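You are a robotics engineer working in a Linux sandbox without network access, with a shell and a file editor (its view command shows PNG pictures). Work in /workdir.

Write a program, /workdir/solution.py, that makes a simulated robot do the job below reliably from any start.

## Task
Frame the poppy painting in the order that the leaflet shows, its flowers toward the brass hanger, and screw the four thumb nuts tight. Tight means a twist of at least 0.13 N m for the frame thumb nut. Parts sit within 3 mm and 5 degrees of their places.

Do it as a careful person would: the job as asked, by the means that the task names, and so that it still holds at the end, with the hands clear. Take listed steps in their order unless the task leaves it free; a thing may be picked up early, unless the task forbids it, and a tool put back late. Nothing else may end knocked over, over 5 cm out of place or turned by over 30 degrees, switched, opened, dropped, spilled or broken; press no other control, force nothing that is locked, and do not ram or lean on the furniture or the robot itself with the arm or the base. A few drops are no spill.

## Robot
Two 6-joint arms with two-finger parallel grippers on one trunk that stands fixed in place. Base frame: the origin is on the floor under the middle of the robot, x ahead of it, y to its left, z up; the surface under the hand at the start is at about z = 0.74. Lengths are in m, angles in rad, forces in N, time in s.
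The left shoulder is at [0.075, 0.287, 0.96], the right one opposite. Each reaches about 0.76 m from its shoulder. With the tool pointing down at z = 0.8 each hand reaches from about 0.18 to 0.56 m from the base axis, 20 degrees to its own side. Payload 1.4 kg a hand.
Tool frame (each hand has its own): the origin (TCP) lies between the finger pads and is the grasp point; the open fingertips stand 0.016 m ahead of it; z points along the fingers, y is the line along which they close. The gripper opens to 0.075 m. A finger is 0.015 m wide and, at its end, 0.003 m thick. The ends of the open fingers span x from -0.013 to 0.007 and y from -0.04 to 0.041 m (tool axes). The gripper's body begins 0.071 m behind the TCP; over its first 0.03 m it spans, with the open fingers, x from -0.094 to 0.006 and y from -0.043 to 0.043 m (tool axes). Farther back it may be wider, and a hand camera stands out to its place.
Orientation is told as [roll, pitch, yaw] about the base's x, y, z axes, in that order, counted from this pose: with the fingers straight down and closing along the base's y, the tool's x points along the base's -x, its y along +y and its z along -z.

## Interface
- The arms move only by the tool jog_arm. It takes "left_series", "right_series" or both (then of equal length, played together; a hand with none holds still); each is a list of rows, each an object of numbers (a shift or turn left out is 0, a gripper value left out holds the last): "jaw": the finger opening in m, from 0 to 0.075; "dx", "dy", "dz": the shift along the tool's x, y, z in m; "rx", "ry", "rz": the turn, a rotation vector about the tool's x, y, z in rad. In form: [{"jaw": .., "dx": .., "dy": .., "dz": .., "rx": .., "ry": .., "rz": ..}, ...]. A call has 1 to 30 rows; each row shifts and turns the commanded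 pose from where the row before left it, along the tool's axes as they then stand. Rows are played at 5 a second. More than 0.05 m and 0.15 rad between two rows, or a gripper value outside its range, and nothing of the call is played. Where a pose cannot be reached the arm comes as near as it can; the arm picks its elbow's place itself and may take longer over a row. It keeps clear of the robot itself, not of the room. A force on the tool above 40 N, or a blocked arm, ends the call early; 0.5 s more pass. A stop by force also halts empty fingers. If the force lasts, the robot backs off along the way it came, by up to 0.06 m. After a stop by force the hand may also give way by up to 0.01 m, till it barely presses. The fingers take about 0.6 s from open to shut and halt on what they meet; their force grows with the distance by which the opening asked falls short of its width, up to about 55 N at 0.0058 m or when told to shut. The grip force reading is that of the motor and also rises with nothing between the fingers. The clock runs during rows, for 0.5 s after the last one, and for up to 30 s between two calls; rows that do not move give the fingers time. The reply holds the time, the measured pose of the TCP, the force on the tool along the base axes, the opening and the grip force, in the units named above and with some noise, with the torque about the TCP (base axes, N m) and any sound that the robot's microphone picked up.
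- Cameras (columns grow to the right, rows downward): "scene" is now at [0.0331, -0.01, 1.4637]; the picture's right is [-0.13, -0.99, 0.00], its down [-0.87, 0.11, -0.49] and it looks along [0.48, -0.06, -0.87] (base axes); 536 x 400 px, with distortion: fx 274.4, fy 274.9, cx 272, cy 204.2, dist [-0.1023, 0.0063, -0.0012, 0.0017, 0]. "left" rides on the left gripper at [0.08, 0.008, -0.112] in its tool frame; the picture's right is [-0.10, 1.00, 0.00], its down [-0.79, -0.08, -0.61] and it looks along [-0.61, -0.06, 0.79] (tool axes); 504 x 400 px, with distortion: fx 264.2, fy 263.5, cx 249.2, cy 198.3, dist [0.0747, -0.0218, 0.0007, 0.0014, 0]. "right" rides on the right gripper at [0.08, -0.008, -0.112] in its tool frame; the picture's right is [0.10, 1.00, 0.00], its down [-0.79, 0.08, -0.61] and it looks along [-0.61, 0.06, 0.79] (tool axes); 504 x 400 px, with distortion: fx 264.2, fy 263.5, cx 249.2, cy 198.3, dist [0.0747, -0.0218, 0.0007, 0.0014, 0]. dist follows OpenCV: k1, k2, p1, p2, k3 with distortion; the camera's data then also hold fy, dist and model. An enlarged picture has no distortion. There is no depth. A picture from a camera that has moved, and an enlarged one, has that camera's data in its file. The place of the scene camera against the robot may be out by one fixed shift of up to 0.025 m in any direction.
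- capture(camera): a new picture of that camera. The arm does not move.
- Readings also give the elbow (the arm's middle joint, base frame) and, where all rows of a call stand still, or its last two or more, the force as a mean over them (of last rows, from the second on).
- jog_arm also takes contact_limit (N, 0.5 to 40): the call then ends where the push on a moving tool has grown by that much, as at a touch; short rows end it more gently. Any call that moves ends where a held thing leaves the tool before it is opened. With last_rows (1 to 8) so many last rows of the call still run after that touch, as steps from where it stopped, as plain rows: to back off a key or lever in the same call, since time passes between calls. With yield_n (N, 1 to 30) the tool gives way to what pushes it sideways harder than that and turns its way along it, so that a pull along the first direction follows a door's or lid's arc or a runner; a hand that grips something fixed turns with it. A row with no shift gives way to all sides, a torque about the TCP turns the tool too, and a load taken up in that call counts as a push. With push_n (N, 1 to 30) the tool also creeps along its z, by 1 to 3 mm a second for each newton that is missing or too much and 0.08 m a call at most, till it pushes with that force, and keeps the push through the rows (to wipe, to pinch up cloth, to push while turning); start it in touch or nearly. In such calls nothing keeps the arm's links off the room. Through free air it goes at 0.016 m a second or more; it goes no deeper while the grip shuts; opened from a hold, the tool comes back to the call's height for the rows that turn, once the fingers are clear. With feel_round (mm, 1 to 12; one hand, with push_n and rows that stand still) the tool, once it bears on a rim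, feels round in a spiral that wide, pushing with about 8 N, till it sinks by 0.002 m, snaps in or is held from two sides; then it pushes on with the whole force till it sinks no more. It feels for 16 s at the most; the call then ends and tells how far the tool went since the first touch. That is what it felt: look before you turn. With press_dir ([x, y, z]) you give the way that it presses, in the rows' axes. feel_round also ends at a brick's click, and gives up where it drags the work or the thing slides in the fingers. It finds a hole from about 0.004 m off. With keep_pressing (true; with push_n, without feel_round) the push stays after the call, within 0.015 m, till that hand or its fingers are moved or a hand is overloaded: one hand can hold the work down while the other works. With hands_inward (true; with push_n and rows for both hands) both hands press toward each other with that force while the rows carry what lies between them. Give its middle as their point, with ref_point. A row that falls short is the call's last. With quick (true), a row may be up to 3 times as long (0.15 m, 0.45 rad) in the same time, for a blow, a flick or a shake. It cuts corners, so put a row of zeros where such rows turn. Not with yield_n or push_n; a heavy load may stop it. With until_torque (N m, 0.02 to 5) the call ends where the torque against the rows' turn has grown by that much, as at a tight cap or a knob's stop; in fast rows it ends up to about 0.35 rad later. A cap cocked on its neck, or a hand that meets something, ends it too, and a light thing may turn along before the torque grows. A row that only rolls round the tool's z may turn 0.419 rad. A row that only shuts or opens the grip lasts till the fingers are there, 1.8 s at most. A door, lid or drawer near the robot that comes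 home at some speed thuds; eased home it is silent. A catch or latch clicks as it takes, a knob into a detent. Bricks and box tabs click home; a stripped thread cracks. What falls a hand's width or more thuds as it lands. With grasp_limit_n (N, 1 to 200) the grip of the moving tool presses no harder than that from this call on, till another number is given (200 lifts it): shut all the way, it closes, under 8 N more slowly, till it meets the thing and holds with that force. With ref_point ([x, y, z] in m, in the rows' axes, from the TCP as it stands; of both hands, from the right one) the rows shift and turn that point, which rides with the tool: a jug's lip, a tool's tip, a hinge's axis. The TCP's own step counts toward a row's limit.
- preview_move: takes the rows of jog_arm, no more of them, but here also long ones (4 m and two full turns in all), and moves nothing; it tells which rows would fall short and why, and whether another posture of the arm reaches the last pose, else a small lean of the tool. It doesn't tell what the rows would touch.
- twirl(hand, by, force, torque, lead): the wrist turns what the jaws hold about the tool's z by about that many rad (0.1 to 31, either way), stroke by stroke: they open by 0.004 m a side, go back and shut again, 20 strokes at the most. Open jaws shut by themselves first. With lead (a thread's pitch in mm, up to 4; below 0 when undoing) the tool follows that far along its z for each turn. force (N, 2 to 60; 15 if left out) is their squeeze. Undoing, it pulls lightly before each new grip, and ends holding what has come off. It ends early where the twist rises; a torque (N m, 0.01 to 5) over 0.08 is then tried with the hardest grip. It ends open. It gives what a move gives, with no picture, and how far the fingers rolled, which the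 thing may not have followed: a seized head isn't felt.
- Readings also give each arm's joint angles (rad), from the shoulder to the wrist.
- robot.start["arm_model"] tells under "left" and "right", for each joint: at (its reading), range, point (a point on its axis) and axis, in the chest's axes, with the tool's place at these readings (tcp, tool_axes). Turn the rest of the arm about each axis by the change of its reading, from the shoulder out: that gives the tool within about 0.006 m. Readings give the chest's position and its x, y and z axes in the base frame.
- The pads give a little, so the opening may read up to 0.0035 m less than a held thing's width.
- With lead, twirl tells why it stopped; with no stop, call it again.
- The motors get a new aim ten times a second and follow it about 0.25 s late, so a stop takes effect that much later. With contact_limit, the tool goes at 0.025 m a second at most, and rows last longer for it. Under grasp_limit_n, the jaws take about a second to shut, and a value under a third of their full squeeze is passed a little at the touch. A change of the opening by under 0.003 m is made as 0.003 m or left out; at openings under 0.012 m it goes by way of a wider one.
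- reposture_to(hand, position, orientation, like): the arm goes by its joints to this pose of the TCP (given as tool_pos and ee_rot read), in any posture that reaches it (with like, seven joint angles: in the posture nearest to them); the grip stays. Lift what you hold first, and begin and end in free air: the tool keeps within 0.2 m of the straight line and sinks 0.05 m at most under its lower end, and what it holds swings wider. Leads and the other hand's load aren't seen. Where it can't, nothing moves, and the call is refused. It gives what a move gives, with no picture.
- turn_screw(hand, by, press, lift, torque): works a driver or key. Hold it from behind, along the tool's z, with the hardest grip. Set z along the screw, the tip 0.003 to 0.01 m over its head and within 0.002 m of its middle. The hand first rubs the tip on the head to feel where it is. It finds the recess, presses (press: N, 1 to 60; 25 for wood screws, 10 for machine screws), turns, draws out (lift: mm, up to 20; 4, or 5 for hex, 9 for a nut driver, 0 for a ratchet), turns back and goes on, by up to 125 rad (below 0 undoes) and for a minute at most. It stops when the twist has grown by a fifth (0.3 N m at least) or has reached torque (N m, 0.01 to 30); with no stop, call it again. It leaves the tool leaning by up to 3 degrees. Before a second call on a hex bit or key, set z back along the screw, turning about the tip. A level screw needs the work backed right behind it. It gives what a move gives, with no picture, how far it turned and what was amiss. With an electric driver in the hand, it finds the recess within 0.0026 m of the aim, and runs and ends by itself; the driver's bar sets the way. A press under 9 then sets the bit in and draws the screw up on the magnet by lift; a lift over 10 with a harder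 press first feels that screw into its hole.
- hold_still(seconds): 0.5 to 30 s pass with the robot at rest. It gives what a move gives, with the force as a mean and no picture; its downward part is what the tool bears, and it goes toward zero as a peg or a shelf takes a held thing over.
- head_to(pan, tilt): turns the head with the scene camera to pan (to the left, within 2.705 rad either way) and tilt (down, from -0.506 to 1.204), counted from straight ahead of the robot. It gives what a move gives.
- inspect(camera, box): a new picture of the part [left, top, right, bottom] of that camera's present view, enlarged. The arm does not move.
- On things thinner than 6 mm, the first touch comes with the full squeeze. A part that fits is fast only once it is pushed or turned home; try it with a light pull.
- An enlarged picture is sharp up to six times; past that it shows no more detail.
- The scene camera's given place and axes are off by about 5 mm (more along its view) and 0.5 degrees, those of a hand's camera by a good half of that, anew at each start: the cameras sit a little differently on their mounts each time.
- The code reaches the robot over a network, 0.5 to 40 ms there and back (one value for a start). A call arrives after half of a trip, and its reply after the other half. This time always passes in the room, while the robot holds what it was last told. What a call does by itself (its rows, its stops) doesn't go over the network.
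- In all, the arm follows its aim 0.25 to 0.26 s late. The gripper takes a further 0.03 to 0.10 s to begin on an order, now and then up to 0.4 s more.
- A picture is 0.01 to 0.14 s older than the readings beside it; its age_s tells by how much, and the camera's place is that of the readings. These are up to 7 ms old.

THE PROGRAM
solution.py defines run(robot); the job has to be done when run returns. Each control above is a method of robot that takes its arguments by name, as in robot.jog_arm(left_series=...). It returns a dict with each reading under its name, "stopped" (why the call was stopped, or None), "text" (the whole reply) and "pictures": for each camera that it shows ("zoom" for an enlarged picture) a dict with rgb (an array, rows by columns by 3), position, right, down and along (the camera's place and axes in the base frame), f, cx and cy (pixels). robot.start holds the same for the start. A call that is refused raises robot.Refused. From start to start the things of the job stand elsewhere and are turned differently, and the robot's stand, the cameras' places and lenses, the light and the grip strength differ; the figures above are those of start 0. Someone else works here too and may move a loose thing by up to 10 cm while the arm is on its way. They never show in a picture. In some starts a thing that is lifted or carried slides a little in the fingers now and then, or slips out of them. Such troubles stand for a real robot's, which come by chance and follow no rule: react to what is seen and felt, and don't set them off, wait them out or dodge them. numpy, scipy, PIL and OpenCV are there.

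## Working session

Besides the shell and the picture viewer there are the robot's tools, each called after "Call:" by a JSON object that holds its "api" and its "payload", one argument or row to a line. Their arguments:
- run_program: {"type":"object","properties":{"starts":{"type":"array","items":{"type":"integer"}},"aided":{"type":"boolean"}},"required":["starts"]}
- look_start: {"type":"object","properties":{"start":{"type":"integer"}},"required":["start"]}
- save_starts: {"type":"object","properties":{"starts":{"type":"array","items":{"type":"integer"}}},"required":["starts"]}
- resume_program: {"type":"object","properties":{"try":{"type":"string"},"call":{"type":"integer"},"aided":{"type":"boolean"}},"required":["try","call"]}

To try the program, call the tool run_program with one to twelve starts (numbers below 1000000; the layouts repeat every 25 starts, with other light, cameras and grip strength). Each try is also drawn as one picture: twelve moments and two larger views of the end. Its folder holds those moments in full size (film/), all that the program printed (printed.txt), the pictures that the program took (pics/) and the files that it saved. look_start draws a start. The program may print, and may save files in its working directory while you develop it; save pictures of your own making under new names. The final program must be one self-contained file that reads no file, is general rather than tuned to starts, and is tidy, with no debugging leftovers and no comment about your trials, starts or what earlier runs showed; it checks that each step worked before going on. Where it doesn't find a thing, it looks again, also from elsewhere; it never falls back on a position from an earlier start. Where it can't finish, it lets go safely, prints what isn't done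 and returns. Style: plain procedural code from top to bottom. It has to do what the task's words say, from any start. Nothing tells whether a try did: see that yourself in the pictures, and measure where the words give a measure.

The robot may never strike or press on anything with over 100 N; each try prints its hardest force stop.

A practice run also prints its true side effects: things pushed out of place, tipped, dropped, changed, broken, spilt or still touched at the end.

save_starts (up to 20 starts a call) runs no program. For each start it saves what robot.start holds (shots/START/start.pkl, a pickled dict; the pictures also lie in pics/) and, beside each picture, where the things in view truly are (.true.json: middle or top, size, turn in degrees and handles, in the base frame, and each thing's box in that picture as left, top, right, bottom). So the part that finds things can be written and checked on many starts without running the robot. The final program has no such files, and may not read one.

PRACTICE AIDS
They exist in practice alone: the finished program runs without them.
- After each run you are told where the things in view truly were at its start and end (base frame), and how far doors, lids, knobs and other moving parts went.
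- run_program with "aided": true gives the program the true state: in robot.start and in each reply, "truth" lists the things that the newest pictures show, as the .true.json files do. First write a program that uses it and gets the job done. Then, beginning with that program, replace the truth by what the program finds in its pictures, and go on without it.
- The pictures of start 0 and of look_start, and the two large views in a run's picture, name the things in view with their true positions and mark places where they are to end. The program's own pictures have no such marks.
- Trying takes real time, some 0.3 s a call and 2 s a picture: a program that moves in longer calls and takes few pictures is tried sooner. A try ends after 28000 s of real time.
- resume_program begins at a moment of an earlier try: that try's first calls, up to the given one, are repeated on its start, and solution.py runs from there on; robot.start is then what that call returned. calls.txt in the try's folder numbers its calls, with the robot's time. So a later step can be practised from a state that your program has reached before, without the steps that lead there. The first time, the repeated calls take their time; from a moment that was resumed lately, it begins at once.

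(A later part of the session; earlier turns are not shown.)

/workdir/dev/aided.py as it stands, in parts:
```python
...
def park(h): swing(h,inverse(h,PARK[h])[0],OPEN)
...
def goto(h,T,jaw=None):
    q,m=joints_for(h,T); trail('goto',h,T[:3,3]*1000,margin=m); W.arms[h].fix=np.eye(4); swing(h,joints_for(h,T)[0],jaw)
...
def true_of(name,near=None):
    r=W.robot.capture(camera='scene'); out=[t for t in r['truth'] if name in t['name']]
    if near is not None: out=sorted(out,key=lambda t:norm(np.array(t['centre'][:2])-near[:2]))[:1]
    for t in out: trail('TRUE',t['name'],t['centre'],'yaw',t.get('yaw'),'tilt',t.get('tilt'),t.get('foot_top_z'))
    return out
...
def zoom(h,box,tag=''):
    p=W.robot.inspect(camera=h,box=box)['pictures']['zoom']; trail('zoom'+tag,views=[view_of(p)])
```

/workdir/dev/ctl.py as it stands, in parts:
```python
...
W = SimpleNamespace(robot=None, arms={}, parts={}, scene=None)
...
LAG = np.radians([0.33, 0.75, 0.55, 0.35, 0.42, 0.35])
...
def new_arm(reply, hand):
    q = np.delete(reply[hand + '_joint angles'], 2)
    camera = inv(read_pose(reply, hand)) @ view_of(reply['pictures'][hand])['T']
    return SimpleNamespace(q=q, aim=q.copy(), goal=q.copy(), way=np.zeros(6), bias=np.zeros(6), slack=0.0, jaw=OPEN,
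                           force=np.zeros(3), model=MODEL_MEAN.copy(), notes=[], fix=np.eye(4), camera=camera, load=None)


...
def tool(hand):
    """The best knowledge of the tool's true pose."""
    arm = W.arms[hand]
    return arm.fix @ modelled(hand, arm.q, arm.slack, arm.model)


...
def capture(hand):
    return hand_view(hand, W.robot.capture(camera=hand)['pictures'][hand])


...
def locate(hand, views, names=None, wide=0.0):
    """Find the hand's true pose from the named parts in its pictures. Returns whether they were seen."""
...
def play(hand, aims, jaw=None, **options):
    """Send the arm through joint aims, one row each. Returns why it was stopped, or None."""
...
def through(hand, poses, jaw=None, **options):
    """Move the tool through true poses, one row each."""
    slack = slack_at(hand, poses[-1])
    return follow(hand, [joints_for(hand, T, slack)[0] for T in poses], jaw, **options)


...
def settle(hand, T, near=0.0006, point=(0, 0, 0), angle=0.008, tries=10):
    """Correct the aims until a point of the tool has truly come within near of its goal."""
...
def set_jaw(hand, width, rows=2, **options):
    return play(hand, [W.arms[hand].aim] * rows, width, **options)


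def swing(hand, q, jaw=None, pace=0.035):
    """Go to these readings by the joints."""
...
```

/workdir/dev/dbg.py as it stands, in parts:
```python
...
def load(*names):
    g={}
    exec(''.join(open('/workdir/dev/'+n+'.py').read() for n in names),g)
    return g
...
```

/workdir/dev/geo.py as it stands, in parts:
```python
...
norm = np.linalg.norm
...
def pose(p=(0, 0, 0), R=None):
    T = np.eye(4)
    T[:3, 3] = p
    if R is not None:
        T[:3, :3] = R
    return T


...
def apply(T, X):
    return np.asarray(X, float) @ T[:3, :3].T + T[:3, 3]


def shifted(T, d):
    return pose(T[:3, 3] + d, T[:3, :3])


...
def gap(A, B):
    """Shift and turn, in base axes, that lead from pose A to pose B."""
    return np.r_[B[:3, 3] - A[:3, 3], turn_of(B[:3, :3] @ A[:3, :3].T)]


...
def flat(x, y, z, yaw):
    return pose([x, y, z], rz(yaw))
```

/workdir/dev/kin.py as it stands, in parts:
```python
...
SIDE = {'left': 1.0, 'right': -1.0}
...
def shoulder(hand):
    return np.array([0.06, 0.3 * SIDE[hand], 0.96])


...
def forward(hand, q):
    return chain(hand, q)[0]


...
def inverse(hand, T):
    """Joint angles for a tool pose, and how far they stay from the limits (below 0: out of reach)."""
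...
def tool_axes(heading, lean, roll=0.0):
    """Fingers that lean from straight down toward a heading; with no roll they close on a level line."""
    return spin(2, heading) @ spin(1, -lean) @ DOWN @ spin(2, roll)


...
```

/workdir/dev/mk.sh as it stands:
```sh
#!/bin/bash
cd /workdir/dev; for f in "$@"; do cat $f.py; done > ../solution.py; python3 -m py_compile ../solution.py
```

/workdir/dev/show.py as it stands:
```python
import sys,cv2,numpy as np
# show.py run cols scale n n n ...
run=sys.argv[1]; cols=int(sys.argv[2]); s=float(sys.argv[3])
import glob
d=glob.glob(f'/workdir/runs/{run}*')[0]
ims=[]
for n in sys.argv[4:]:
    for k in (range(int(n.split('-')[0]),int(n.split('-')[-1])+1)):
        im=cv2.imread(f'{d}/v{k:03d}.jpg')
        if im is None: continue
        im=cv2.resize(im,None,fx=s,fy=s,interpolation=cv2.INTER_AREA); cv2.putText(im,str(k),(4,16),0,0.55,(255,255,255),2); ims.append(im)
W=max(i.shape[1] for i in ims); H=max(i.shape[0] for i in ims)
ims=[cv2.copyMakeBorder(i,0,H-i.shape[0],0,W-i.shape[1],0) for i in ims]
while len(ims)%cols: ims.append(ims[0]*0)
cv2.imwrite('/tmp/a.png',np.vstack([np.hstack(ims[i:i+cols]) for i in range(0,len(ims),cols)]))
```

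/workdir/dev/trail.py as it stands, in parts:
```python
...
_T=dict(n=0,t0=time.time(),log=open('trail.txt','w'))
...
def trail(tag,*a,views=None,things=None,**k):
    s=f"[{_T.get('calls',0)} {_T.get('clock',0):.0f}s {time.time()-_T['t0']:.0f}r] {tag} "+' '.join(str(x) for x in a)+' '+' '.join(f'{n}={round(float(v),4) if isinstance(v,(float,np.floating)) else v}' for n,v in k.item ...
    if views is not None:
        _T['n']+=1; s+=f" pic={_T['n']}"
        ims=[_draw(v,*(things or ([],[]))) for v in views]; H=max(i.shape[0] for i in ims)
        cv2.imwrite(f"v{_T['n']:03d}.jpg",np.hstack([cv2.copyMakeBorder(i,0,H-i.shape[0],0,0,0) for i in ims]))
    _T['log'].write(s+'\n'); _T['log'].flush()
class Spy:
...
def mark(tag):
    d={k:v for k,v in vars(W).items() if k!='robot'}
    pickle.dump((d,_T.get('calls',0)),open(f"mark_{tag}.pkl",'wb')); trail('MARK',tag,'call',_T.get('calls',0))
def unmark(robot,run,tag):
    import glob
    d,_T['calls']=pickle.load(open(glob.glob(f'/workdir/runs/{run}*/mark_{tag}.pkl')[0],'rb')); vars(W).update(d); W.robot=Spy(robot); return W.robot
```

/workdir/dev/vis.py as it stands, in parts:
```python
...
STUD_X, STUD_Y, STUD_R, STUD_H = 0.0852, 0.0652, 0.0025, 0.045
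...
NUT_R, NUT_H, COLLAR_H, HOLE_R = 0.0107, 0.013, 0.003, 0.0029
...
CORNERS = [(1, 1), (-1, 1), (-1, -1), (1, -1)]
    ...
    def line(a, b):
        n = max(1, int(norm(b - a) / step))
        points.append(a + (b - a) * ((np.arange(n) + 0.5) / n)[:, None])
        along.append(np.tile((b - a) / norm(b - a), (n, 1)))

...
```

View /tmp/a.png

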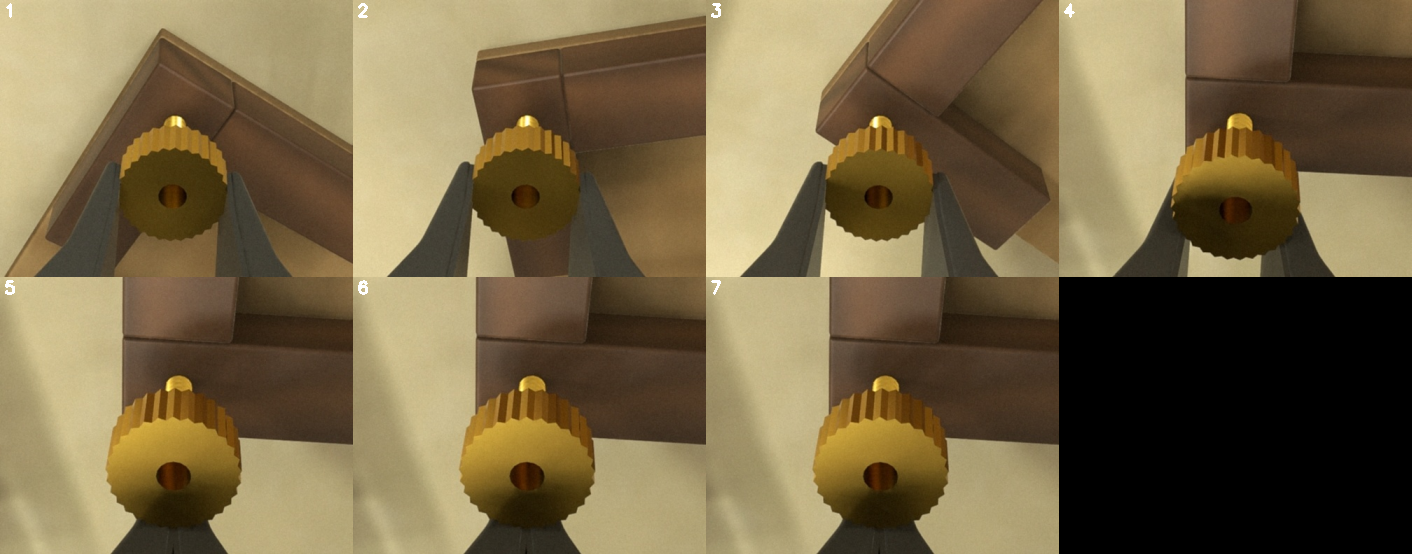

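```bash
cd /workdir/dev; cat > exp9.py <<'E'
def run(robot):
    robot=unmark(robot,'012','down3'); h='right'; a=W.arms[h]; n=a.load[0]
    B=W.parts['back']['T']; studs=[apply(B,[i*STUD_X,j*STUD_Y,0]) for i,j in CORNERS]
    k0=int(np.argmin([norm(s[:2]-shoulder(h)[:2]) for s in studs])); i,j=CORNERS[k0]
    line(h,shifted(tool(h),[0,0,-0.004]),0.002)
    a.load=None; depth=0.040
    set_jaw(h,0.036,3,grasp_limit_n=12); line(h,shifted(tool(h),[0,0,0.004]),0.002)
    lean=0.26
    def grip_pose(psi):
        c=apply(W.parts['back']['T'],[i*STUD_X,j*STUD_Y,depth+0.008]); R=tool_axes(psi,lean)
        return pose(c-R@[0.0,0,0.0125],R)
    sw=np.arctan2(*(studs[k0]-shoulder(h))[1::-1]); hi,lo=sw+1.75,sw-1.75; now=0.5
    for k in range(10):
        through(h,[grip_pose(p) for p in np.linspace(now,hi,int(abs(now-hi)/0.125)+2)[1:]],0.036)
        W.parts[n]['T']=W.parts['back']['T']@pose([i*STUD_X,j*STUD_Y,depth])
        v=capture(h); locate(h,[v],['back',n]); trail('err',gap(tool(h),grip_pose(hi))*1000); settle(h,grip_pose(hi),0.0015,angle=0.03,tries=2)
        set_jaw(h,0.0,3); w=a.jaw
        for seg in np.array_split(np.linspace(hi,lo,29)[1:],2):
            through(h,[grip_pose(p) for p in seg]); r=_T['last']; trail('stroke',k,np.array(r['right_moment']),a.force,w,a.jaw,r['right_grip_force'],gap(tool(h),grip_pose(seg[-1]))*1000)
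        now=lo; set_jaw(h,0.036,3)
        t=true_of('nut',studs[k0]); true_of('back')
        if t: depth=t[0]['foot_top_z'][0]-0.74
        mark(f's{k}')
E
./mk.sh geo kin vis ctl trail aided exp9
```

```text
(no output)
```

Call:
{"api": "resume_program", "payload": {
  "try": "012_start24",
  "call": 50,
  "aided": true
}}

```text
start 24: the program ran to its end; ended at 227 s after 99 calls; force stops 0; side effects: none; picture: runs/014_start24/film.png
truly, at the start (base frame, m): frame back middle [0.494, -0.022, 0.763], turned -89.0 degrees; poppy painting middle [0.518, -0.281, 0.755], turned -91.0 degrees; red window mount middle [0.325, 0.062, 0.755], turned -88.0 degrees; cream window mount middle [0.33, -0.32, 0.755], turned -94.0 degrees; gilt slip middle [0.303, -0.121, 0.755], turned -76.0 degrees; acrylic pane middle [0.278, 0.232, 0.755], turned -88.0 degrees; walnut frame middle [0.537, 0.26, 0.746], turned -59.0 degrees; frame thumb nut middle [0.57, -0.169, 0.746], turned 73.0 degrees; frame thumb nut middle [0.525, -0.398, 0.746], turned 31.0 degrees; frame thumb nut middle [0.633, -0.003, 0.746], turned -169.0 degrees; frame thumb nut middle [0.441, -0.397, 0.746], turned -45.0 degrees; sheet rest middle [0.33, -0.32, 0.747], turned -94.0 degrees; sheet rest middle [0.278, 0.232, 0.747], turned -88.0 degrees; sheet rest middle [0.303, -0.121, 0.747], turned -76.0 degrees; sheet rest middle [0.518, -0.281, 0.747], turned -91.0 degrees; sheet rest middle [0.325, 0.062, 0.747], turned -88.0 degrees
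truly, at the end (base frame, m): frame back middle [0.479, -0.02, 0.763], turned -97.0 degrees; poppy painting middle [0.518, -0.281, 0.755], turned -91.0 degrees; red window mount middle [0.325, 0.062, 0.755], turned -88.0 degrees; cream window mount middle [0.33, -0.32, 0.755], turned -94.0 degrees; gilt slip middle [0.303, -0.121, 0.755], turned -76.0 degrees; acrylic pane middle [0.278, 0.232, 0.755], turned -88.0 degrees; walnut frame middle [0.537, 0.26, 0.746], turned -59.0 degrees; frame thumb nut middle [0.57, -0.169, 0.746], turned 73.0 degrees; frame thumb nut middle [0.633, -0.003, 0.746], turned -169.0 degrees; frame thumb nut middle [0.393, -0.096, 0.782], turned 154.0 degrees; sheet rest middle [0.303, -0.121, 0.747], turned -76.0 degrees; sheet rest middle [0.325, 0.062, 0.747], turned -88.0 degrees; sheet rest middle [0.518, -0.281, 0.747], turned -91.0 degrees; sheet rest middle [0.33, -0.32, 0.747], turned -94.0 degrees; sheet rest middle [0.278, 0.232, 0.747], turned -88.0 degrees; framing leaflet middle [0.772, -0.014, 0.873], turned -92.0 degrees
```

```bash
cd /workdir; cat runs/014_start24/trail.txt | cut -c1-220 | sed 's/frame thumb //; s/right //' | grep -v -E "MARK|settle"; python3 dev/show.py 014 4 0.7 1-8
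```

```text
[55 55s 4r] locate share=0.6894 count=117 off=[ 2.94 -0.96 -1.8  -3.46  2.35 -1.91] pic=1
[55 55s 4r] err [-5.99  0.81  0.52  6.9  11.02  4.71] 
[58 61s 8r] stroke 0 [0.   0.06 0.12] [ 0.3 -0.7 -0.5] 0.0209 0.0207 13.0 [-0.33 -1.13 -0.33  0.15 -9.76 -5.94] 
[59 64s 11r] stroke 0 [ 0.01 -0.04  0.1 ] [-4.5 -4.2  1.3] 0.0209 0.0207 13.2 [  0.65  -1.15   0.38   0.33 -17.37  -2.93] 
[61 66s 12r] TRUE nut [0.418, -0.108, 0.786] yaw 141.0 tilt 0 [0.78, 0.793] 
[62 66s 13r] TRUE frame back [0.493, -0.022, 0.763] yaw -89.0 tilt 0 [0.74, 0.785] 
[64 72s 16r] locate share=0.6185 count=109 off=[ 1.6  -0.75  0.34 -0.48 -0.15  7.4 ] pic=2
[64 72s 16r] err [ -1.4    1.15   1.9    5.17 -14.06  -0.14] 
[67 78s 20r] stroke 1 [0.01 0.17 0.13] [6.7 1.6 0.2] 0.0206 0.0199 11.3 [ -2.57  -0.93   0.18  -2.01 -10.48  -9.13] 
[68 82s 23r] stroke 1 [ 0.04 -0.16  0.1 ] [-5.3 -2.9 -0.7] 0.0206 0.0199 11.4 [ -0.16   0.34   1.14   3.84 -24.1   -2.43] 
[70 83s 24r] TRUE nut [0.418, -0.108, 0.786] yaw -50.0 tilt 0 [0.779, 0.792] 
[71 83s 25r] TRUE frame back [0.493, -0.022, 0.763] yaw -89.0 tilt 0 [0.74, 0.785] 
[73 90s 28r] locate share=0.7219 count=123 off=[ 0.85 -0.79 -0.04  1.4   0.47  4.35] pic=3
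[73 90s 28r] err [ -2.18   2.22   1.05   0.92 -22.87  -4.72] 
[76 96s 32r] stroke 2 [0.07 0.12 0.08] [3.9 0.9 0.5] 0.0213 0.0213 14.3 [ -3.08  -1.88   0.57   1.92  -8.72 -21.97] 
[77 99s 35r] stroke 2 [ 0.01 -0.18  0.08] [-5.1 -4.8  0.1] 0.0213 0.0213 14.8 [ -0.12   1.09   1.19   8.99 -26.02 -15.19] 
[79 100s 36r] TRUE nut [0.416, -0.107, 0.785] yaw 111.0 tilt 0 [0.779, 0.792] 
[80 100s 36r] TRUE frame back [0.492, -0.021, 0.763] yaw -90.0 tilt 0 [0.74, 0.785] 
[82 107s 39r] locate share=0.7083 count=120 off=[ 1.34 -0.68  0.18 -3.25 -0.4   7.08] pic=4
[82 107s 39r] err [ -1.74   1.09   1.96   1.53 -18.38 -14.34] 
[86 114s 43r] stroke 3 [-0.06  0.11  0.13] [ 6.7  2.4 -0.4] 0.0202 0.0201 9.7 [ -3.29  -1.52   0.52   4.79  -8.13 -13.32] 
[87 117s 46r] stroke 3 [-0.06 -0.21  0.09] [-7.  -5.6  1.8] 0.0202 0.0201 10.1 [ -0.73   1.82   1.68  17.82 -25.78 -15.88] 
[89 119s 47r] TRUE nut [0.415, -0.107, 0.785] yaw -94.0 tilt 0 [0.778, 0.791] 
[90 119s 48r] TRUE frame back [0.492, -0.021, 0.763] yaw -90.0 tilt 0 [0.74, 0.785] 
[92 125s 50r] locate share=0.7152 count=112 off=[ 0.96 -0.75 -0.18  1.3   0.01  3.95] pic=5
[92 125s 50r] err [ -2.68   0.7    3.54  -2.68 -20.1   -6.09] 
[96 132s 55r] stroke 4 [0.05 0.1  0.11] [3.4 1.  0.1] 0.0211 0.0211 14.4 [ -2.76  -0.11  -0.88   4.98  -1.68 -13.31] 
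[97 135s 57r] stroke 4 [ 0.04 -0.17  0.09] [-6.4 -4.1  0.9] 0.0211 0.0211 14.2 [  2.72  -0.79  -0.64   6.76 -26.17 -20.13] 
[99 137s 58r] TRUE nut [0.411, -0.104, 0.784] yaw 68.0 tilt 0 [0.778, 0.791] 
[100 137s 58r] TRUE frame back [0.49, -0.021, 0.763] yaw -91.0 tilt 0 [0.74, 0.785] 
[102 143s 61r] locate share=0.6049 count=102 off=[ 3.25 -1.79 -0.32  1.3  -2.56 12.77] pic=6
[102 143s 61r] err [ -6.18   1.37  -2.51 -11.39  -0.56 -18.88] 
[105 150s 65r] stroke 5 [0.03 0.1  0.12] [ 7.4  3.2 -2.1] 0.0206 0.0202 11.2 [ -0.85   0.24   0.95   7.87  -9.14 -29.21] 
[106 153s 68r] stroke 5 [ 0.01 -0.14  0.11] [-7.4 -4.5  0.3] 0.0206 0.0201 10.9 [  3.37   0.5    1.7   10.11 -34.28 -28.95] 
[108 154s 69r] TRUE nut [0.406, -0.103, 0.784] yaw -138.0 tilt 0 [0.777, 0.79] 
[109 154s 69r] TRUE frame back [0.487, -0.021, 0.763] yaw -92.0 tilt 0 [0.74, 0.785] 
[111 161s 72r] locate share=0.5394 count=92 off=[ 4.81 -0.89 -1.16  2.82 -3.89 21.42] pic=7
[111 161s 72r] err [ -7.33   0.13  -0.73  -7.07  -3.45 -39.08] 
[115 168s 77r] stroke 6 [0.12 0.03 0.09] [ 0.2  0.5 -0.3] 0.0211 0.0211 13.7 [ -0.1    0.96   2.24   5.11 -18.14 -33.29] 
[116 171s 80r] stroke 6 [ 0.09 -0.07  0.08] [-3.6 -3.2 -0.1] 0.0211 0.0211 13.6 [  3.02   0.63   1.84   7.43 -33.62 -27.4 ] 
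[118 172s 81r] TRUE nut [0.403, -0.103, 0.783] yaw 26.0 tilt 0 [0.777, 0.79] 
[119 172s 81r] TRUE frame back [0.485, -0.022, 0.763] yaw -93.0 tilt 0 [0.74, 0.785] 
[121 179s 84r] locate share=0.638 count=107 off=[ 3.76 -0.01  0.66 -2.29 -0.88 22.31] pic=8
[121 179s 84r] err [ -6.71   0.91  -0.36   1.67 -14.02 -36.96] 
[125 186s 89r] stroke 7 [ 0.12 -0.01  0.12] [0.7 0.3 0.1] 0.0209 0.0209 14.2 [ -1.84  -0.69  -0.78   4.63 -13.31 -30.13] 
[126 189s 92r] stroke 7 [ 0.05 -0.11  0.1 ] [-0.1 -0.4 -0.4] 0.0209 0.0207 13.9 [  1.94   0.32  -0.48   8.87 -27.07 -33.07] 
[128 191s 93r] TRUE nut [0.4, -0.101, 0.783] yaw -176.0 tilt 0 [0.777, 0.79] 
[129 191s 93r] TRUE frame back [0.483, -0.022, 0.763] yaw -94.0 tilt 0 [0.74, 0.785] 
[131 197s 96r] locate share=0.6211 count=103 off=[ 2.59 -1.65  0.6  -3.48  1.91 14.76] pic=9
[131 197s 96r] err [ -6.58   0.14  -2.93  -3.83  -7.48 -36.33] 
[135 204s 101r] stroke 8 [0.09 0.15 0.15] [6.6 2.7 0.5] 0.0206 0.0199 11.4 [ -3.63  -1.27   1.13   3.38  -7.76 -26.54] 
[136 208s 104r] stroke 8 [ 0.07 -0.05  0.08] [-4.4 -4.3  0.4] 0.0206 0.0199 11.5 [  3.82   0.78   2.06  10.92 -31.75 -31.99] 
[138 209s 105r] TRUE nut [0.395, -0.097, 0.783] yaw -9.0 tilt 0 [0.776, 0.789] 
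[139 209s 105r] TRUE frame back [0.481, -0.021, 0.763] yaw -96.0 tilt 0 [0.74, 0.785] 
[141 216s 108r] locate share=0.5855 count=91 off=[ 4.28 -2.1  -0.83  2.34 -1.85 20.63] pic=10
[141 216s 108r] err [ -7.35   2.06   1.84  -3.51 -10.59 -39.48] 
[145 222s 113r] stroke 9 [0.17 0.02 0.07] [ 1.2 -0.1 -0.1] 0.0213 0.0211 14.9 [ -1.25  -0.7   -0.46  -1.12  -7.36 -30.24] 
[146 226s 115r] stroke 9 [ 0.03 -0.1   0.07] [-4.  -2.9  0. ] 0.0213 0.0211 14.9 [  3.28   0.12  -0.88   0.69 -31.12 -31.53] 
[148 227s 116r] TRUE nut [0.393, -0.096, 0.782] yaw 154.0 tilt 0 [0.776, 0.789] 
[149 227s 117r] TRUE frame back [0.479, -0.02, 0.763] yaw -97.0 tilt 0 [0.74, 0.785] 
```

View /tmp/a.png

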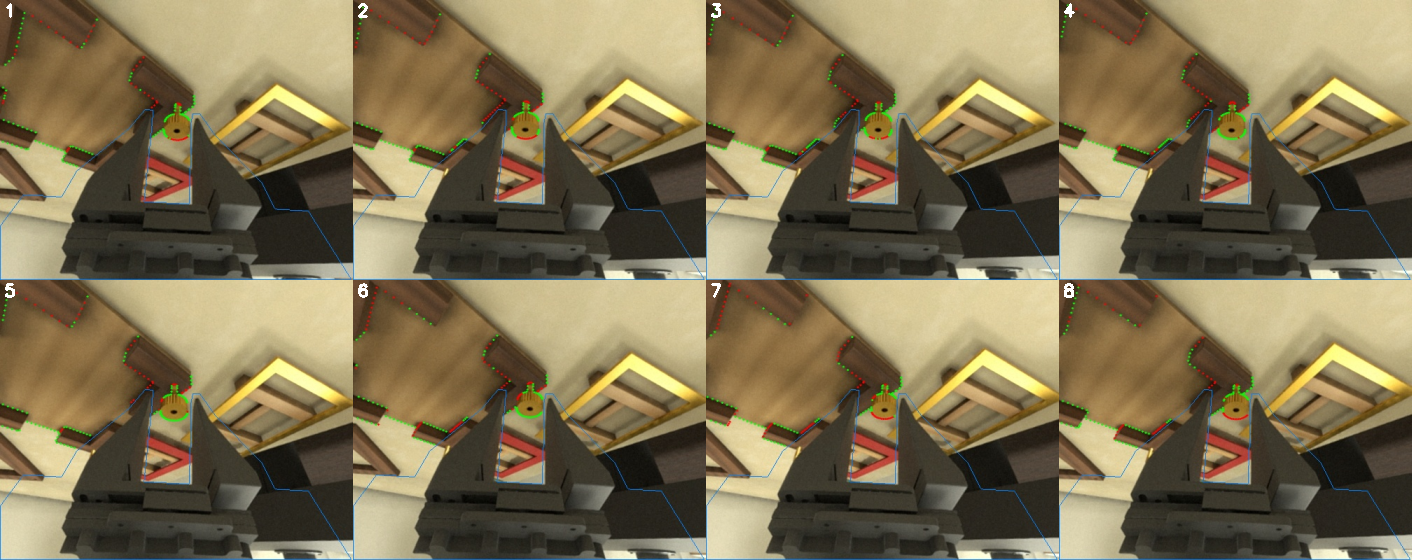

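```bash
cd /workdir/dev; cat > exp10.py <<'E'
def run(robot):
    robot=unmark(robot,'014','s9'); h='right'; a=W.arms[h]; n='nut3'
    B=W.parts['back']['T']; studs=[apply(B,[i*STUD_X,j*STUD_Y,0]) for i,j in CORNERS]
    k0=int(np.argmin([norm(s[:2]-shoulder(h)[:2]) for s in studs])); i,j=CORNERS[k0]
    depth=0.0357
    line(h,shifted(tool(h),[0,0,0.03]),0.01); a.fix=np.eye(4)
    t=true_of('back')[0]; W.parts['back']['T']=flat(t['centre'][0],t['centre'][1],0.74,np.radians(t['yaw']))@pose([0,-0.012,0])
    R=tool_axes(0.5,0.3); tip=np.array([0.001,0,0.0168])
    def at(d): return pose(apply(W.parts['back']['T'],[i*STUD_X,j*STUD_Y,depth+NUT_H])+d-R@tip,R)
    goto(h,at([0,0,0.03]),0.0)
    for k,(rad,press,per) in enumerate([(0.007,0.003,12),(0.007,0.006,12),(0.007,0.006,8),(0.008,0.004,8)]):
        W.parts[n]['T']=W.parts['back']['T']@pose([i*STUD_X,j*STUD_Y,depth])
        line(h,at([rad,0,0.012]),0.01); v=capture(h); locate(h,[v],['back',n]); line(h,at([rad,0,0.004]),0.004); settle(h,at([rad,0,0.003]),0.001,tries=2); line(h,at([rad,0,-press]),0.003)
        trail('on',rad,press,per,gap(tool(h),at([rad,0,0]))*1000,a.force); true_of('nut',studs[k0])
        ang=0
        for c in range(5):
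            ps=ang-np.arange(1,(per//2 if c<2 else per*2+2)+1)*2*np.pi/per; ang=ps[-1]
            through(h,[at([rad*np.cos(p),rad*np.sin(p),-press]) for p in ps]); trail('circ',np.degrees(ang),-gap(tool(h),at([0,0,0]))[:3]*1000,a.force); t=true_of('nut',studs[k0])
            if t: depth=t[0]['foot_top_z'][0]-0.74
        true_of('back'); zoom(h,[185,105,311,205])
        line(h,shifted(tool(h),[0,0,0.012]),0.006)
    mark('end')
E
./mk.sh geo kin vis ctl trail aided exp10; grep MARK ../runs/014*/trail.txt | tail -1
```

```text
[149 227s 117r] MARK s9 call 149 
```

Call:
{"api": "resume_program", "payload": {
  "try": "014_start24",
  "call": 149,
  "aided": true
}}

```text
start 24: the program ran to its end; ended at 325 s after 80 calls; force stops 0; side effects: none; picture: runs/015_start24/film.png
truly, at the start (base frame, m): frame back middle [0.494, -0.022, 0.763], turned -89.0 degrees; poppy painting middle [0.518, -0.281, 0.755], turned -91.0 degrees; red window mount middle [0.325, 0.062, 0.755], turned -88.0 degrees; cream window mount middle [0.33, -0.32, 0.755], turned -94.0 degrees; gilt slip middle [0.303, -0.121, 0.755], turned -76.0 degrees; acrylic pane middle [0.278, 0.232, 0.755], turned -88.0 degrees; walnut frame middle [0.537, 0.26, 0.746], turned -59.0 degrees; frame thumb nut middle [0.57, -0.169, 0.746], turned 73.0 degrees; frame thumb nut middle [0.525, -0.398, 0.746], turned 31.0 degrees; frame thumb nut middle [0.633, -0.003, 0.746], turned -169.0 degrees; frame thumb nut middle [0.441, -0.397, 0.746], turned -45.0 degrees; sheet rest middle [0.33, -0.32, 0.747], turned -94.0 degrees; sheet rest middle [0.278, 0.232, 0.747], turned -88.0 degrees; sheet rest middle [0.303, -0.121, 0.747], turned -76.0 degrees; sheet rest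 middle [0.518, -0.281, 0.747], turned -91.0 degrees; sheet rest middle [0.325, 0.062, 0.747], turned -88.0 degrees
truly, at the end (base frame, m): frame back middle [0.479, -0.02, 0.763], turned -97.0 degrees; poppy painting middle [0.518, -0.281, 0.755], turned -91.0 degrees; red window mount middle [0.325, 0.062, 0.755], turned -88.0 degrees; cream window mount middle [0.33, -0.32, 0.755], turned -94.0 degrees; gilt slip middle [0.303, -0.121, 0.755], turned -76.0 degrees; acrylic pane middle [0.278, 0.232, 0.755], turned -88.0 degrees; walnut frame middle [0.537, 0.26, 0.746], turned -59.0 degrees; frame thumb nut middle [0.57, -0.169, 0.746], turned 73.0 degrees; frame thumb nut middle [0.633, -0.003, 0.746], turned -169.0 degrees; frame thumb nut middle [0.392, -0.096, 0.782], turned 150.0 degrees; sheet rest middle [0.303, -0.121, 0.747], turned -76.0 degrees; sheet rest middle [0.325, 0.062, 0.747], turned -88.0 degrees; sheet rest middle [0.518, -0.281, 0.747], turned -91.0 degrees; sheet rest middle [0.33, -0.32, 0.747], turned -94.0 degrees; sheet rest middle [0.278, 0.232, 0.747], turned -88.0 degrees; framing leaflet middle [0.772, -0.014, 0.873], turned -92.0 degrees
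```

```bash
cd /workdir; cat runs/015_start24/trail.txt | cut -c1-220 | sed 's/frame thumb //; s/right //' | grep -v -E "MARK|settle"; python3 dev/show.py 015 4 0.7 1-8
```

```text
[151 228s 111r] TRUE frame back [0.479, -0.02, 0.763] yaw -97.0 tilt 0 [0.74, 0.785] 
[151 228s 111r] goto [388.47 -97.08 835.05] margin=0.7983
[154 234s 114r] locate share=0.7965 count=139 off=[-1.28 -0.69 -0.92 -2.44 -0.88 -2.72] pic=1
[157 237s 115r] on 0.007 0.003 12 [-1.04 -0.77  1.34 -2.83 -0.76 -7.1 ] [ 0.4 -0.2  1.7] 
[158 237s 115r] TRUE nut [0.393, -0.096, 0.782] yaw 154.0 tilt 0 [0.776, 0.789] 
[159 238s 116r] circ -180.0 [-0.54 -0.34 -1.56] [-4.4 -3.3  1.9] 
[160 238s 117r] TRUE nut [0.393, -0.096, 0.782] yaw 154.0 tilt 0 [0.776, 0.789] 
[161 240s 118r] circ -360.0 [ 6.1  -0.67 -1.2 ] [ 2.4  1.7 -0.5] 
[162 240s 118r] TRUE nut [0.393, -0.096, 0.782] yaw 153.0 tilt 0 [0.776, 0.789] 
[163 246s 121r] circ -1140.0 [ 6.96 -0.72 -0.65] [ 6.5  5.  -1.3] 
[164 246s 122r] TRUE nut [0.393, -0.096, 0.782] yaw 153.0 tilt 0 [0.776, 0.789] 
[165 252s 126r] circ -1919.9999999999998 [ 1.44 -2.55 -1.13] [ 3.9  0.4 -0.2] 
[166 252s 126r] TRUE nut [0.393, -0.096, 0.782] yaw 152.0 tilt 0 [0.776, 0.789] 
[167 257s 130r] circ -2700.0 [ 1.27  1.17 -1.61] [-0.3 -1.   0.6] 
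[168 257s 130r] TRUE nut [0.393, -0.096, 0.782] yaw 151.0 tilt 0 [0.776, 0.789] 
[169 257s 131r] TRUE frame back [0.479, -0.02, 0.763] yaw -97.0 tilt 0 [0.74, 0.785] 
[170 257s 131r] zoom   pic=2
[173 259s 132r] locate share=0.7789 count=150 off=[-0.14  0.17  0.15 -2.14 -0.45 -0.12] pic=3
[176 262s 134r] on 0.007 0.006 12 [ 0.06 -0.57  2.05 -3.39 -7.03  2.47] [ 1.6 -0.4  4.1] 
[177 262s 134r] TRUE nut [0.393, -0.096, 0.782] yaw 151.0 tilt 0 [0.776, 0.789] 
[178 264s 136r] circ -180.0 [ 2.69  2.05 -1.7 ] [-2.3 -3.8  1.2] 
[179 264s 136r] TRUE nut [0.393, -0.096, 0.782] yaw 151.0 tilt 0 [0.776, 0.789] 
[180 266s 137r] circ -360.0 [ 4.58  1.2  -1.13] [5.3 3.6 1.2] 
[181 266s 138r] TRUE nut [0.393, -0.096, 0.782] yaw 151.0 tilt 0 [0.776, 0.789] 
[182 272s 142r] circ -1140.0 [ 4.33  1.28 -1.11] [5.2 4.2 0. ] 
[183 272s 142r] TRUE nut [0.393, -0.096, 0.782] yaw 151.0 tilt 0 [0.776, 0.789] 
[184 277s 147r] circ -1919.9999999999998 [ 2.96  1.58 -1.35] [4.9 2.8 0.1] 
[185 277s 147r] TRUE nut [0.393, -0.096, 0.782] yaw 151.0 tilt 0 [0.776, 0.789] 
[186 283s 151r] circ -2700.0 [ 1.9   3.99 -1.9 ] [-1.8 -3.   1.8] 
[187 283s 152r] TRUE nut [0.393, -0.096, 0.782] yaw 151.0 tilt 0 [0.776, 0.789] 
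[188 283s 152r] TRUE frame back [0.479, -0.02, 0.763] yaw -97.0 tilt 0 [0.74, 0.785] 
[189 283s 152r] zoom   pic=4
[192 285s 154r] locate share=0.8063 count=154 off=[ 0.09 -0.05 -0.16 -0.15  1.11 -0.6 ] pic=5
[196 289s 155r] on 0.007 0.006 8 [-0.87 -0.08  2.54  0.54  3.54 -1.2 ] [-3.9 -3.1  5. ] 
[197 289s 156r] TRUE nut [0.393, -0.096, 0.782] yaw 151.0 tilt 0 [0.776, 0.789] 
[198 290s 157r] circ -180.0 [ 5.61  1.37 -2.24] [-0.4 -1.8  1.7] 
[199 290s 157r] TRUE nut [0.393, -0.096, 0.782] yaw 151.0 tilt 0 [0.776, 0.789] 
[200 291s 158r] circ -360.0 [ 6.84  0.83 -1.67] [0.  1.6 0.5] 
[201 291s 158r] TRUE nut [0.393, -0.096, 0.782] yaw 151.0 tilt 0 [0.776, 0.789] 
[202 296s 161r] circ -1170.0 [ 5.29  0.67 -1.72] [4.1 3.  1.9] 
[203 296s 162r] TRUE nut [0.393, -0.096, 0.782] yaw 151.0 tilt 0 [0.776, 0.789] 
[204 300s 165r] circ -1980.0000000000002 [ 6.68  0.12 -2.15] [ 1.3 -1.8  2.1] 
[205 300s 165r] TRUE nut [0.393, -0.096, 0.782] yaw 151.0 tilt 0 [0.776, 0.789] 
[206 304s 168r] circ -2790.0000000000005 [ 5.36  1.15 -2.45] [-3.6 -2.6  3.3] 
[207 304s 168r] TRUE nut [0.393, -0.096, 0.782] yaw 151.0 tilt 0 [0.776, 0.789] 
[208 304s 169r] TRUE frame back [0.479, -0.02, 0.763] yaw -97.0 tilt 0 [0.74, 0.785] 
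[209 304s 169r] zoom   pic=6
[212 306s 170r] locate share=0.7869 count=144 off=[ 0.03  0.3   0.    1.41  0.27 -0.1 ] pic=7
[215 309s 172r] on 0.008 0.004 8 [-0.01 -0.54  2.53  1.18  3.33 -0.7 ] [-3.9 -2.4  4.6] 
[216 309s 172r] TRUE nut [0.393, -0.096, 0.782] yaw 151.0 tilt 0 [0.776, 0.789] 
[217 310s 173r] circ -180.0 [ 2.14  1.71 -1.94] [-1.  -2.   1.5] 
[218 310s 173r] TRUE nut [0.392, -0.096, 0.782] yaw 151.0 tilt 0 [0.776, 0.789] 
[219 311s 174r] circ -360.0 [ 7.71 -0.06 -1.11] [1.1 1.1 1.2] 
[220 311s 175r] TRUE nut [0.392, -0.096, 0.782] yaw 151.0 tilt 0 [0.776, 0.789] 
[221 316s 178r] circ -1170.0 [ 4.87 -1.44 -1.47] [3.2 2.6 0. ] 
[222 316s 178r] TRUE nut [0.392, -0.096, 0.782] yaw 150.0 tilt 0 [0.776, 0.789] 
[223 320s 181r] circ -1980.0000000000002 [ 3.64  0.06 -1.85] [ 0.3 -2.1  1.4] 
[224 320s 181r] TRUE nut [0.392, -0.096, 0.782] yaw 150.0 tilt 0 [0.776, 0.789] 
[225 324s 184r] circ -2790.0000000000005 [ 3.14  2.23 -2.07] [-3.7 -3.6  1.4] 
[226 324s 185r] TRUE nut [0.392, -0.096, 0.782] yaw 150.0 tilt 0 [0.776, 0.789] 
[227 324s 185r] TRUE frame back [0.479, -0.02, 0.763] yaw -97.0 tilt 0 [0.74, 0.785] 
[228 324s 185r] zoom   pic=8
```

View /tmp/a.png

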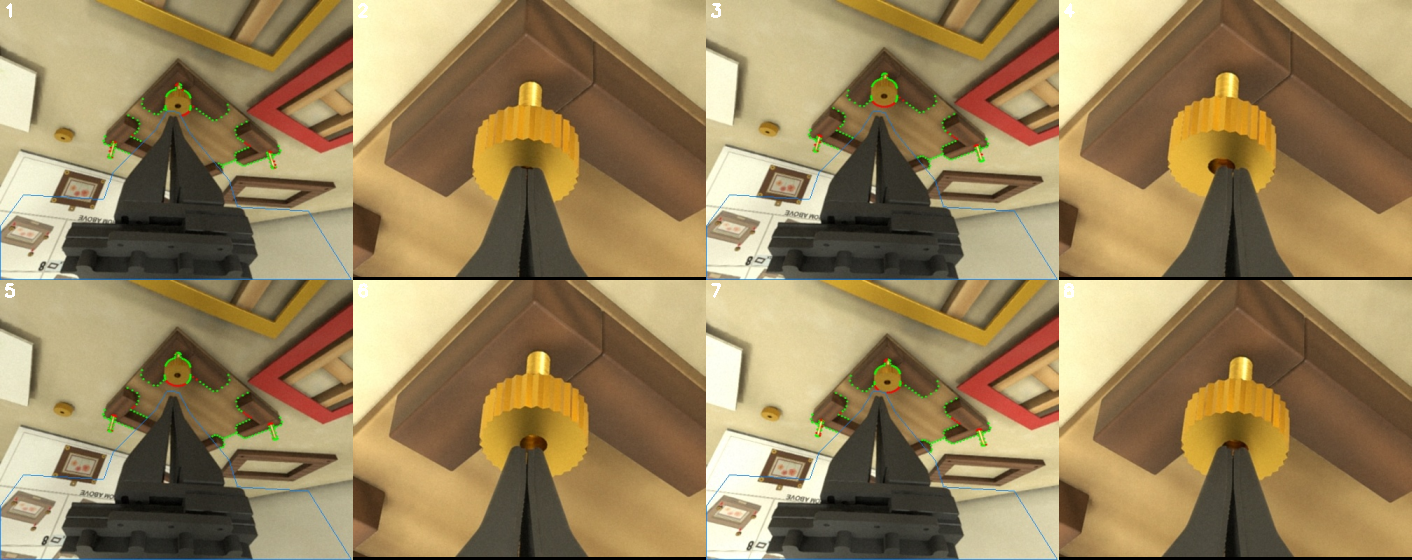

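```bash
cd /workdir/dev; cat > exp11.py <<'E'
def run(robot):
    W.robot=robot=Spy(robot); W.arms={h:new_arm(robot.start,h) for h in SIDE}; park('left')
    h='right'; a=W.arms[h]; rng=np.random.default_rng(1); log=[]
    for T0 in (pose([0.42,-0.11,0.86],tool_axes(0.5,0.25)),pose([0.56,-0.02,0.86],tool_axes(0.5,0.6))):
      swing(h,inverse(h,T0)[0])
      for mode,(nrow,back) in enumerate([(4,0.03),(8,0.03),(3,0.02)]):
        errs=[];qe=[]
        for k in range(7):
            T=shifted(T0,rng.uniform(-.002,.002,3)); q=inverse(h,T)[0]; dq=q-inverse(h,shifted(T,[0,0,0.015]))[0]
            way=np.where(np.abs(dq)>0.008,np.sign(dq),1); slow=np.abs(dq)>0.008
            start=q-dq*1.5*slow-way*(back+LAG)*(~slow|(np.abs(dq)<0.02))-way*LAG*slow
            mid=q-dq*slow+way*LAG
            play(h,[(a.aim+start)/2,start,start]+[start+(mid-start)*s for s in np.linspace(0,1,nrow+1)[1:]]+[mid+dq*slow*s for s in np.linspace(0,1,nrow+1)[1:]])
            errs.append(gap(T,forward(h,a.q))*1000); qe.append(np.degrees(a.q-q))
        errs=np.array(errs); qe=np.array(qe)
        trail('mode',mode,'dq',np.degrees(dq),'\n  mean',errs.mean(0),'std',errs.std(0),'\n  qmean',qe.mean(0),'qstd',qe.std(0),'\n',errs[:,:3].T)
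E
./mk.sh geo kin vis ctl trail aided exp11
```

```text
(no output)
```

Call:
{"api": "run_program", "payload": {
  "starts": [24,7]
}}

```text
start 24: the program ran to its end; ended at 137 s after 45 calls; force stops 0; side effects: none; picture: runs/016_start24/film.png
truly, at the start (base frame, m): frame back middle [0.494, -0.022, 0.763], turned -89.0 degrees; poppy painting middle [0.518, -0.281, 0.755], turned -91.0 degrees; red window mount middle [0.325, 0.062, 0.755], turned -88.0 degrees; cream window mount middle [0.33, -0.32, 0.755], turned -94.0 degrees; gilt slip middle [0.303, -0.121, 0.755], turned -76.0 degrees; acrylic pane middle [0.278, 0.232, 0.755], turned -88.0 degrees; walnut frame middle [0.537, 0.26, 0.746], turned -59.0 degrees; frame thumb nut middle [0.57, -0.169, 0.746], turned 73.0 degrees; frame thumb nut middle [0.525, -0.398, 0.746], turned 31.0 degrees; frame thumb nut middle [0.633, -0.003, 0.746], turned -169.0 degrees; frame thumb nut middle [0.441, -0.397, 0.746], turned -45.0 degrees; sheet rest middle [0.33, -0.32, 0.747], turned -94.0 degrees; sheet rest middle [0.278, 0.232, 0.747], turned -88.0 degrees; sheet rest middle [0.303, -0.121, 0.747], turned -76.0 degrees; sheet rest middle [0.518, -0.281, 0.747], turned -91.0 degrees; sheet rest middle [0.325, 0.062, 0.747], turned -88.0 degrees
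truly, at the end (base frame, m): frame back middle [0.494, -0.022, 0.763], turned -89.0 degrees; poppy painting middle [0.518, -0.281, 0.755], turned -91.0 degrees; red window mount middle [0.325, 0.062, 0.755], turned -88.0 degrees; cream window mount middle [0.33, -0.32, 0.755], turned -94.0 degrees; gilt slip middle [0.303, -0.121, 0.755], turned -76.0 degrees; acrylic pane middle [0.278, 0.232, 0.755], turned -88.0 degrees; walnut frame middle [0.537, 0.26, 0.746], turned -59.0 degrees; frame thumb nut middle [0.57, -0.169, 0.746], turned 73.0 degrees; frame thumb nut middle [0.633, -0.003, 0.746], turned -169.0 degrees; framing leaflet middle [0.772, -0.014, 0.873], turned -92.0 degrees; sheet rest middle [0.325, 0.062, 0.747], turned -88.0 degrees; sheet rest middle [0.303, -0.121, 0.747], turned -76.0 degrees; sheet rest middle [0.278, 0.232, 0.747], turned -88.0 degrees; sheet rest middle [0.33, -0.32, 0.747], turned -94.0 degrees

start 7: the program ran to its end; ended at 138 s after 45 calls; force stops 0; side effects: none; picture: runs/016_start7/film.png
truly, at the start (base frame, m): frame back middle [0.609, 0.085, 0.763], turned 78.0 degrees; poppy painting middle [0.649, -0.157, 0.755], turned -88.0 degrees; red window mount middle [0.431, 0.12, 0.755], turned -89.0 degrees; cream window mount middle [0.403, -0.257, 0.755], turned -90.0 degrees; gilt slip middle [0.392, -0.058, 0.755], turned -100.0 degrees; acrylic pane middle [0.435, 0.346, 0.755], turned -92.0 degrees; walnut frame middle [0.635, 0.348, 0.746], turned -124.0 degrees; frame thumb nut middle [0.747, -0.304, 0.746], turned -11.0 degrees; frame thumb nut middle [0.318, -0.287, 0.746], turned 138.0 degrees; frame thumb nut middle [0.559, -0.421, 0.746], turned -168.0 degrees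; frame thumb nut middle [0.523, -0.254, 0.746], turned 37.0 degrees; sheet rest middle [0.431, 0.12, 0.747], turned -89.0 degrees; red tube middle [0.413, -0.489, 0.748], turned -5.0 degrees; white box right front ear middle [0.378, -0.602, 0.741], turned to -0.0 degrees (shut 90.0, open 0.0); sheet rest middle [0.392, -0.058, 0.747], turned -100.0 degrees; sheet rest middle [0.435, 0.346, 0.747], turned -92.0 degrees
truly, at the end (base frame, m): frame back middle [0.609, 0.085, 0.763], turned 78.0 degrees; poppy painting middle [0.649, -0.157, 0.755], turned -88.0 degrees; red window mount middle [0.431, 0.12, 0.755], turned -89.0 degrees; cream window mount middle [0.403, -0.257, 0.755], turned -90.0 degrees; gilt slip middle [0.392, -0.058, 0.755], turned -100.0 degrees; acrylic pane middle [0.435, 0.346, 0.755], turned -92.0 degrees; walnut frame middle [0.635, 0.348, 0.746], turned -124.0 degrees; frame thumb nut middle [0.747, -0.304, 0.746], turned -11.0 degrees; frame thumb nut middle [0.318, -0.287, 0.746], turned 138.0 degrees; frame thumb nut middle [0.523, -0.254, 0.746], turned 37.0 degrees; sheet rest middle [0.649, -0.157, 0.747], turned -88.0 degrees; sheet rest middle [0.392, -0.058, 0.747], turned -100.0 degrees; sheet rest middle [0.431, 0.12, 0.747], turned -89.0 degrees; framing leaflet middle [0.861, -0.021, 0.873], turned -86.0 degrees; sheet rest middle [0.403, -0.257, 0.747], turned -90.0 degrees; sheet rest middle [0.435, 0.346, 0.747], turned -92.0 degrees
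truly, parts that move: white box right front ear turns from 90 (shut) to 0 (open) degrees: -0 at the start, -0 to -0 on the way, -0 at the end; white box inner wall turns from 90 (shut) to 0 (open) degrees: -0 at the start, -0 to -0 on the way, -0 at the end; white box wall top turns from 90 (shut) to 0 (open) degrees: -0 at the start, -0 to -0 on the way, -0 at the end
```

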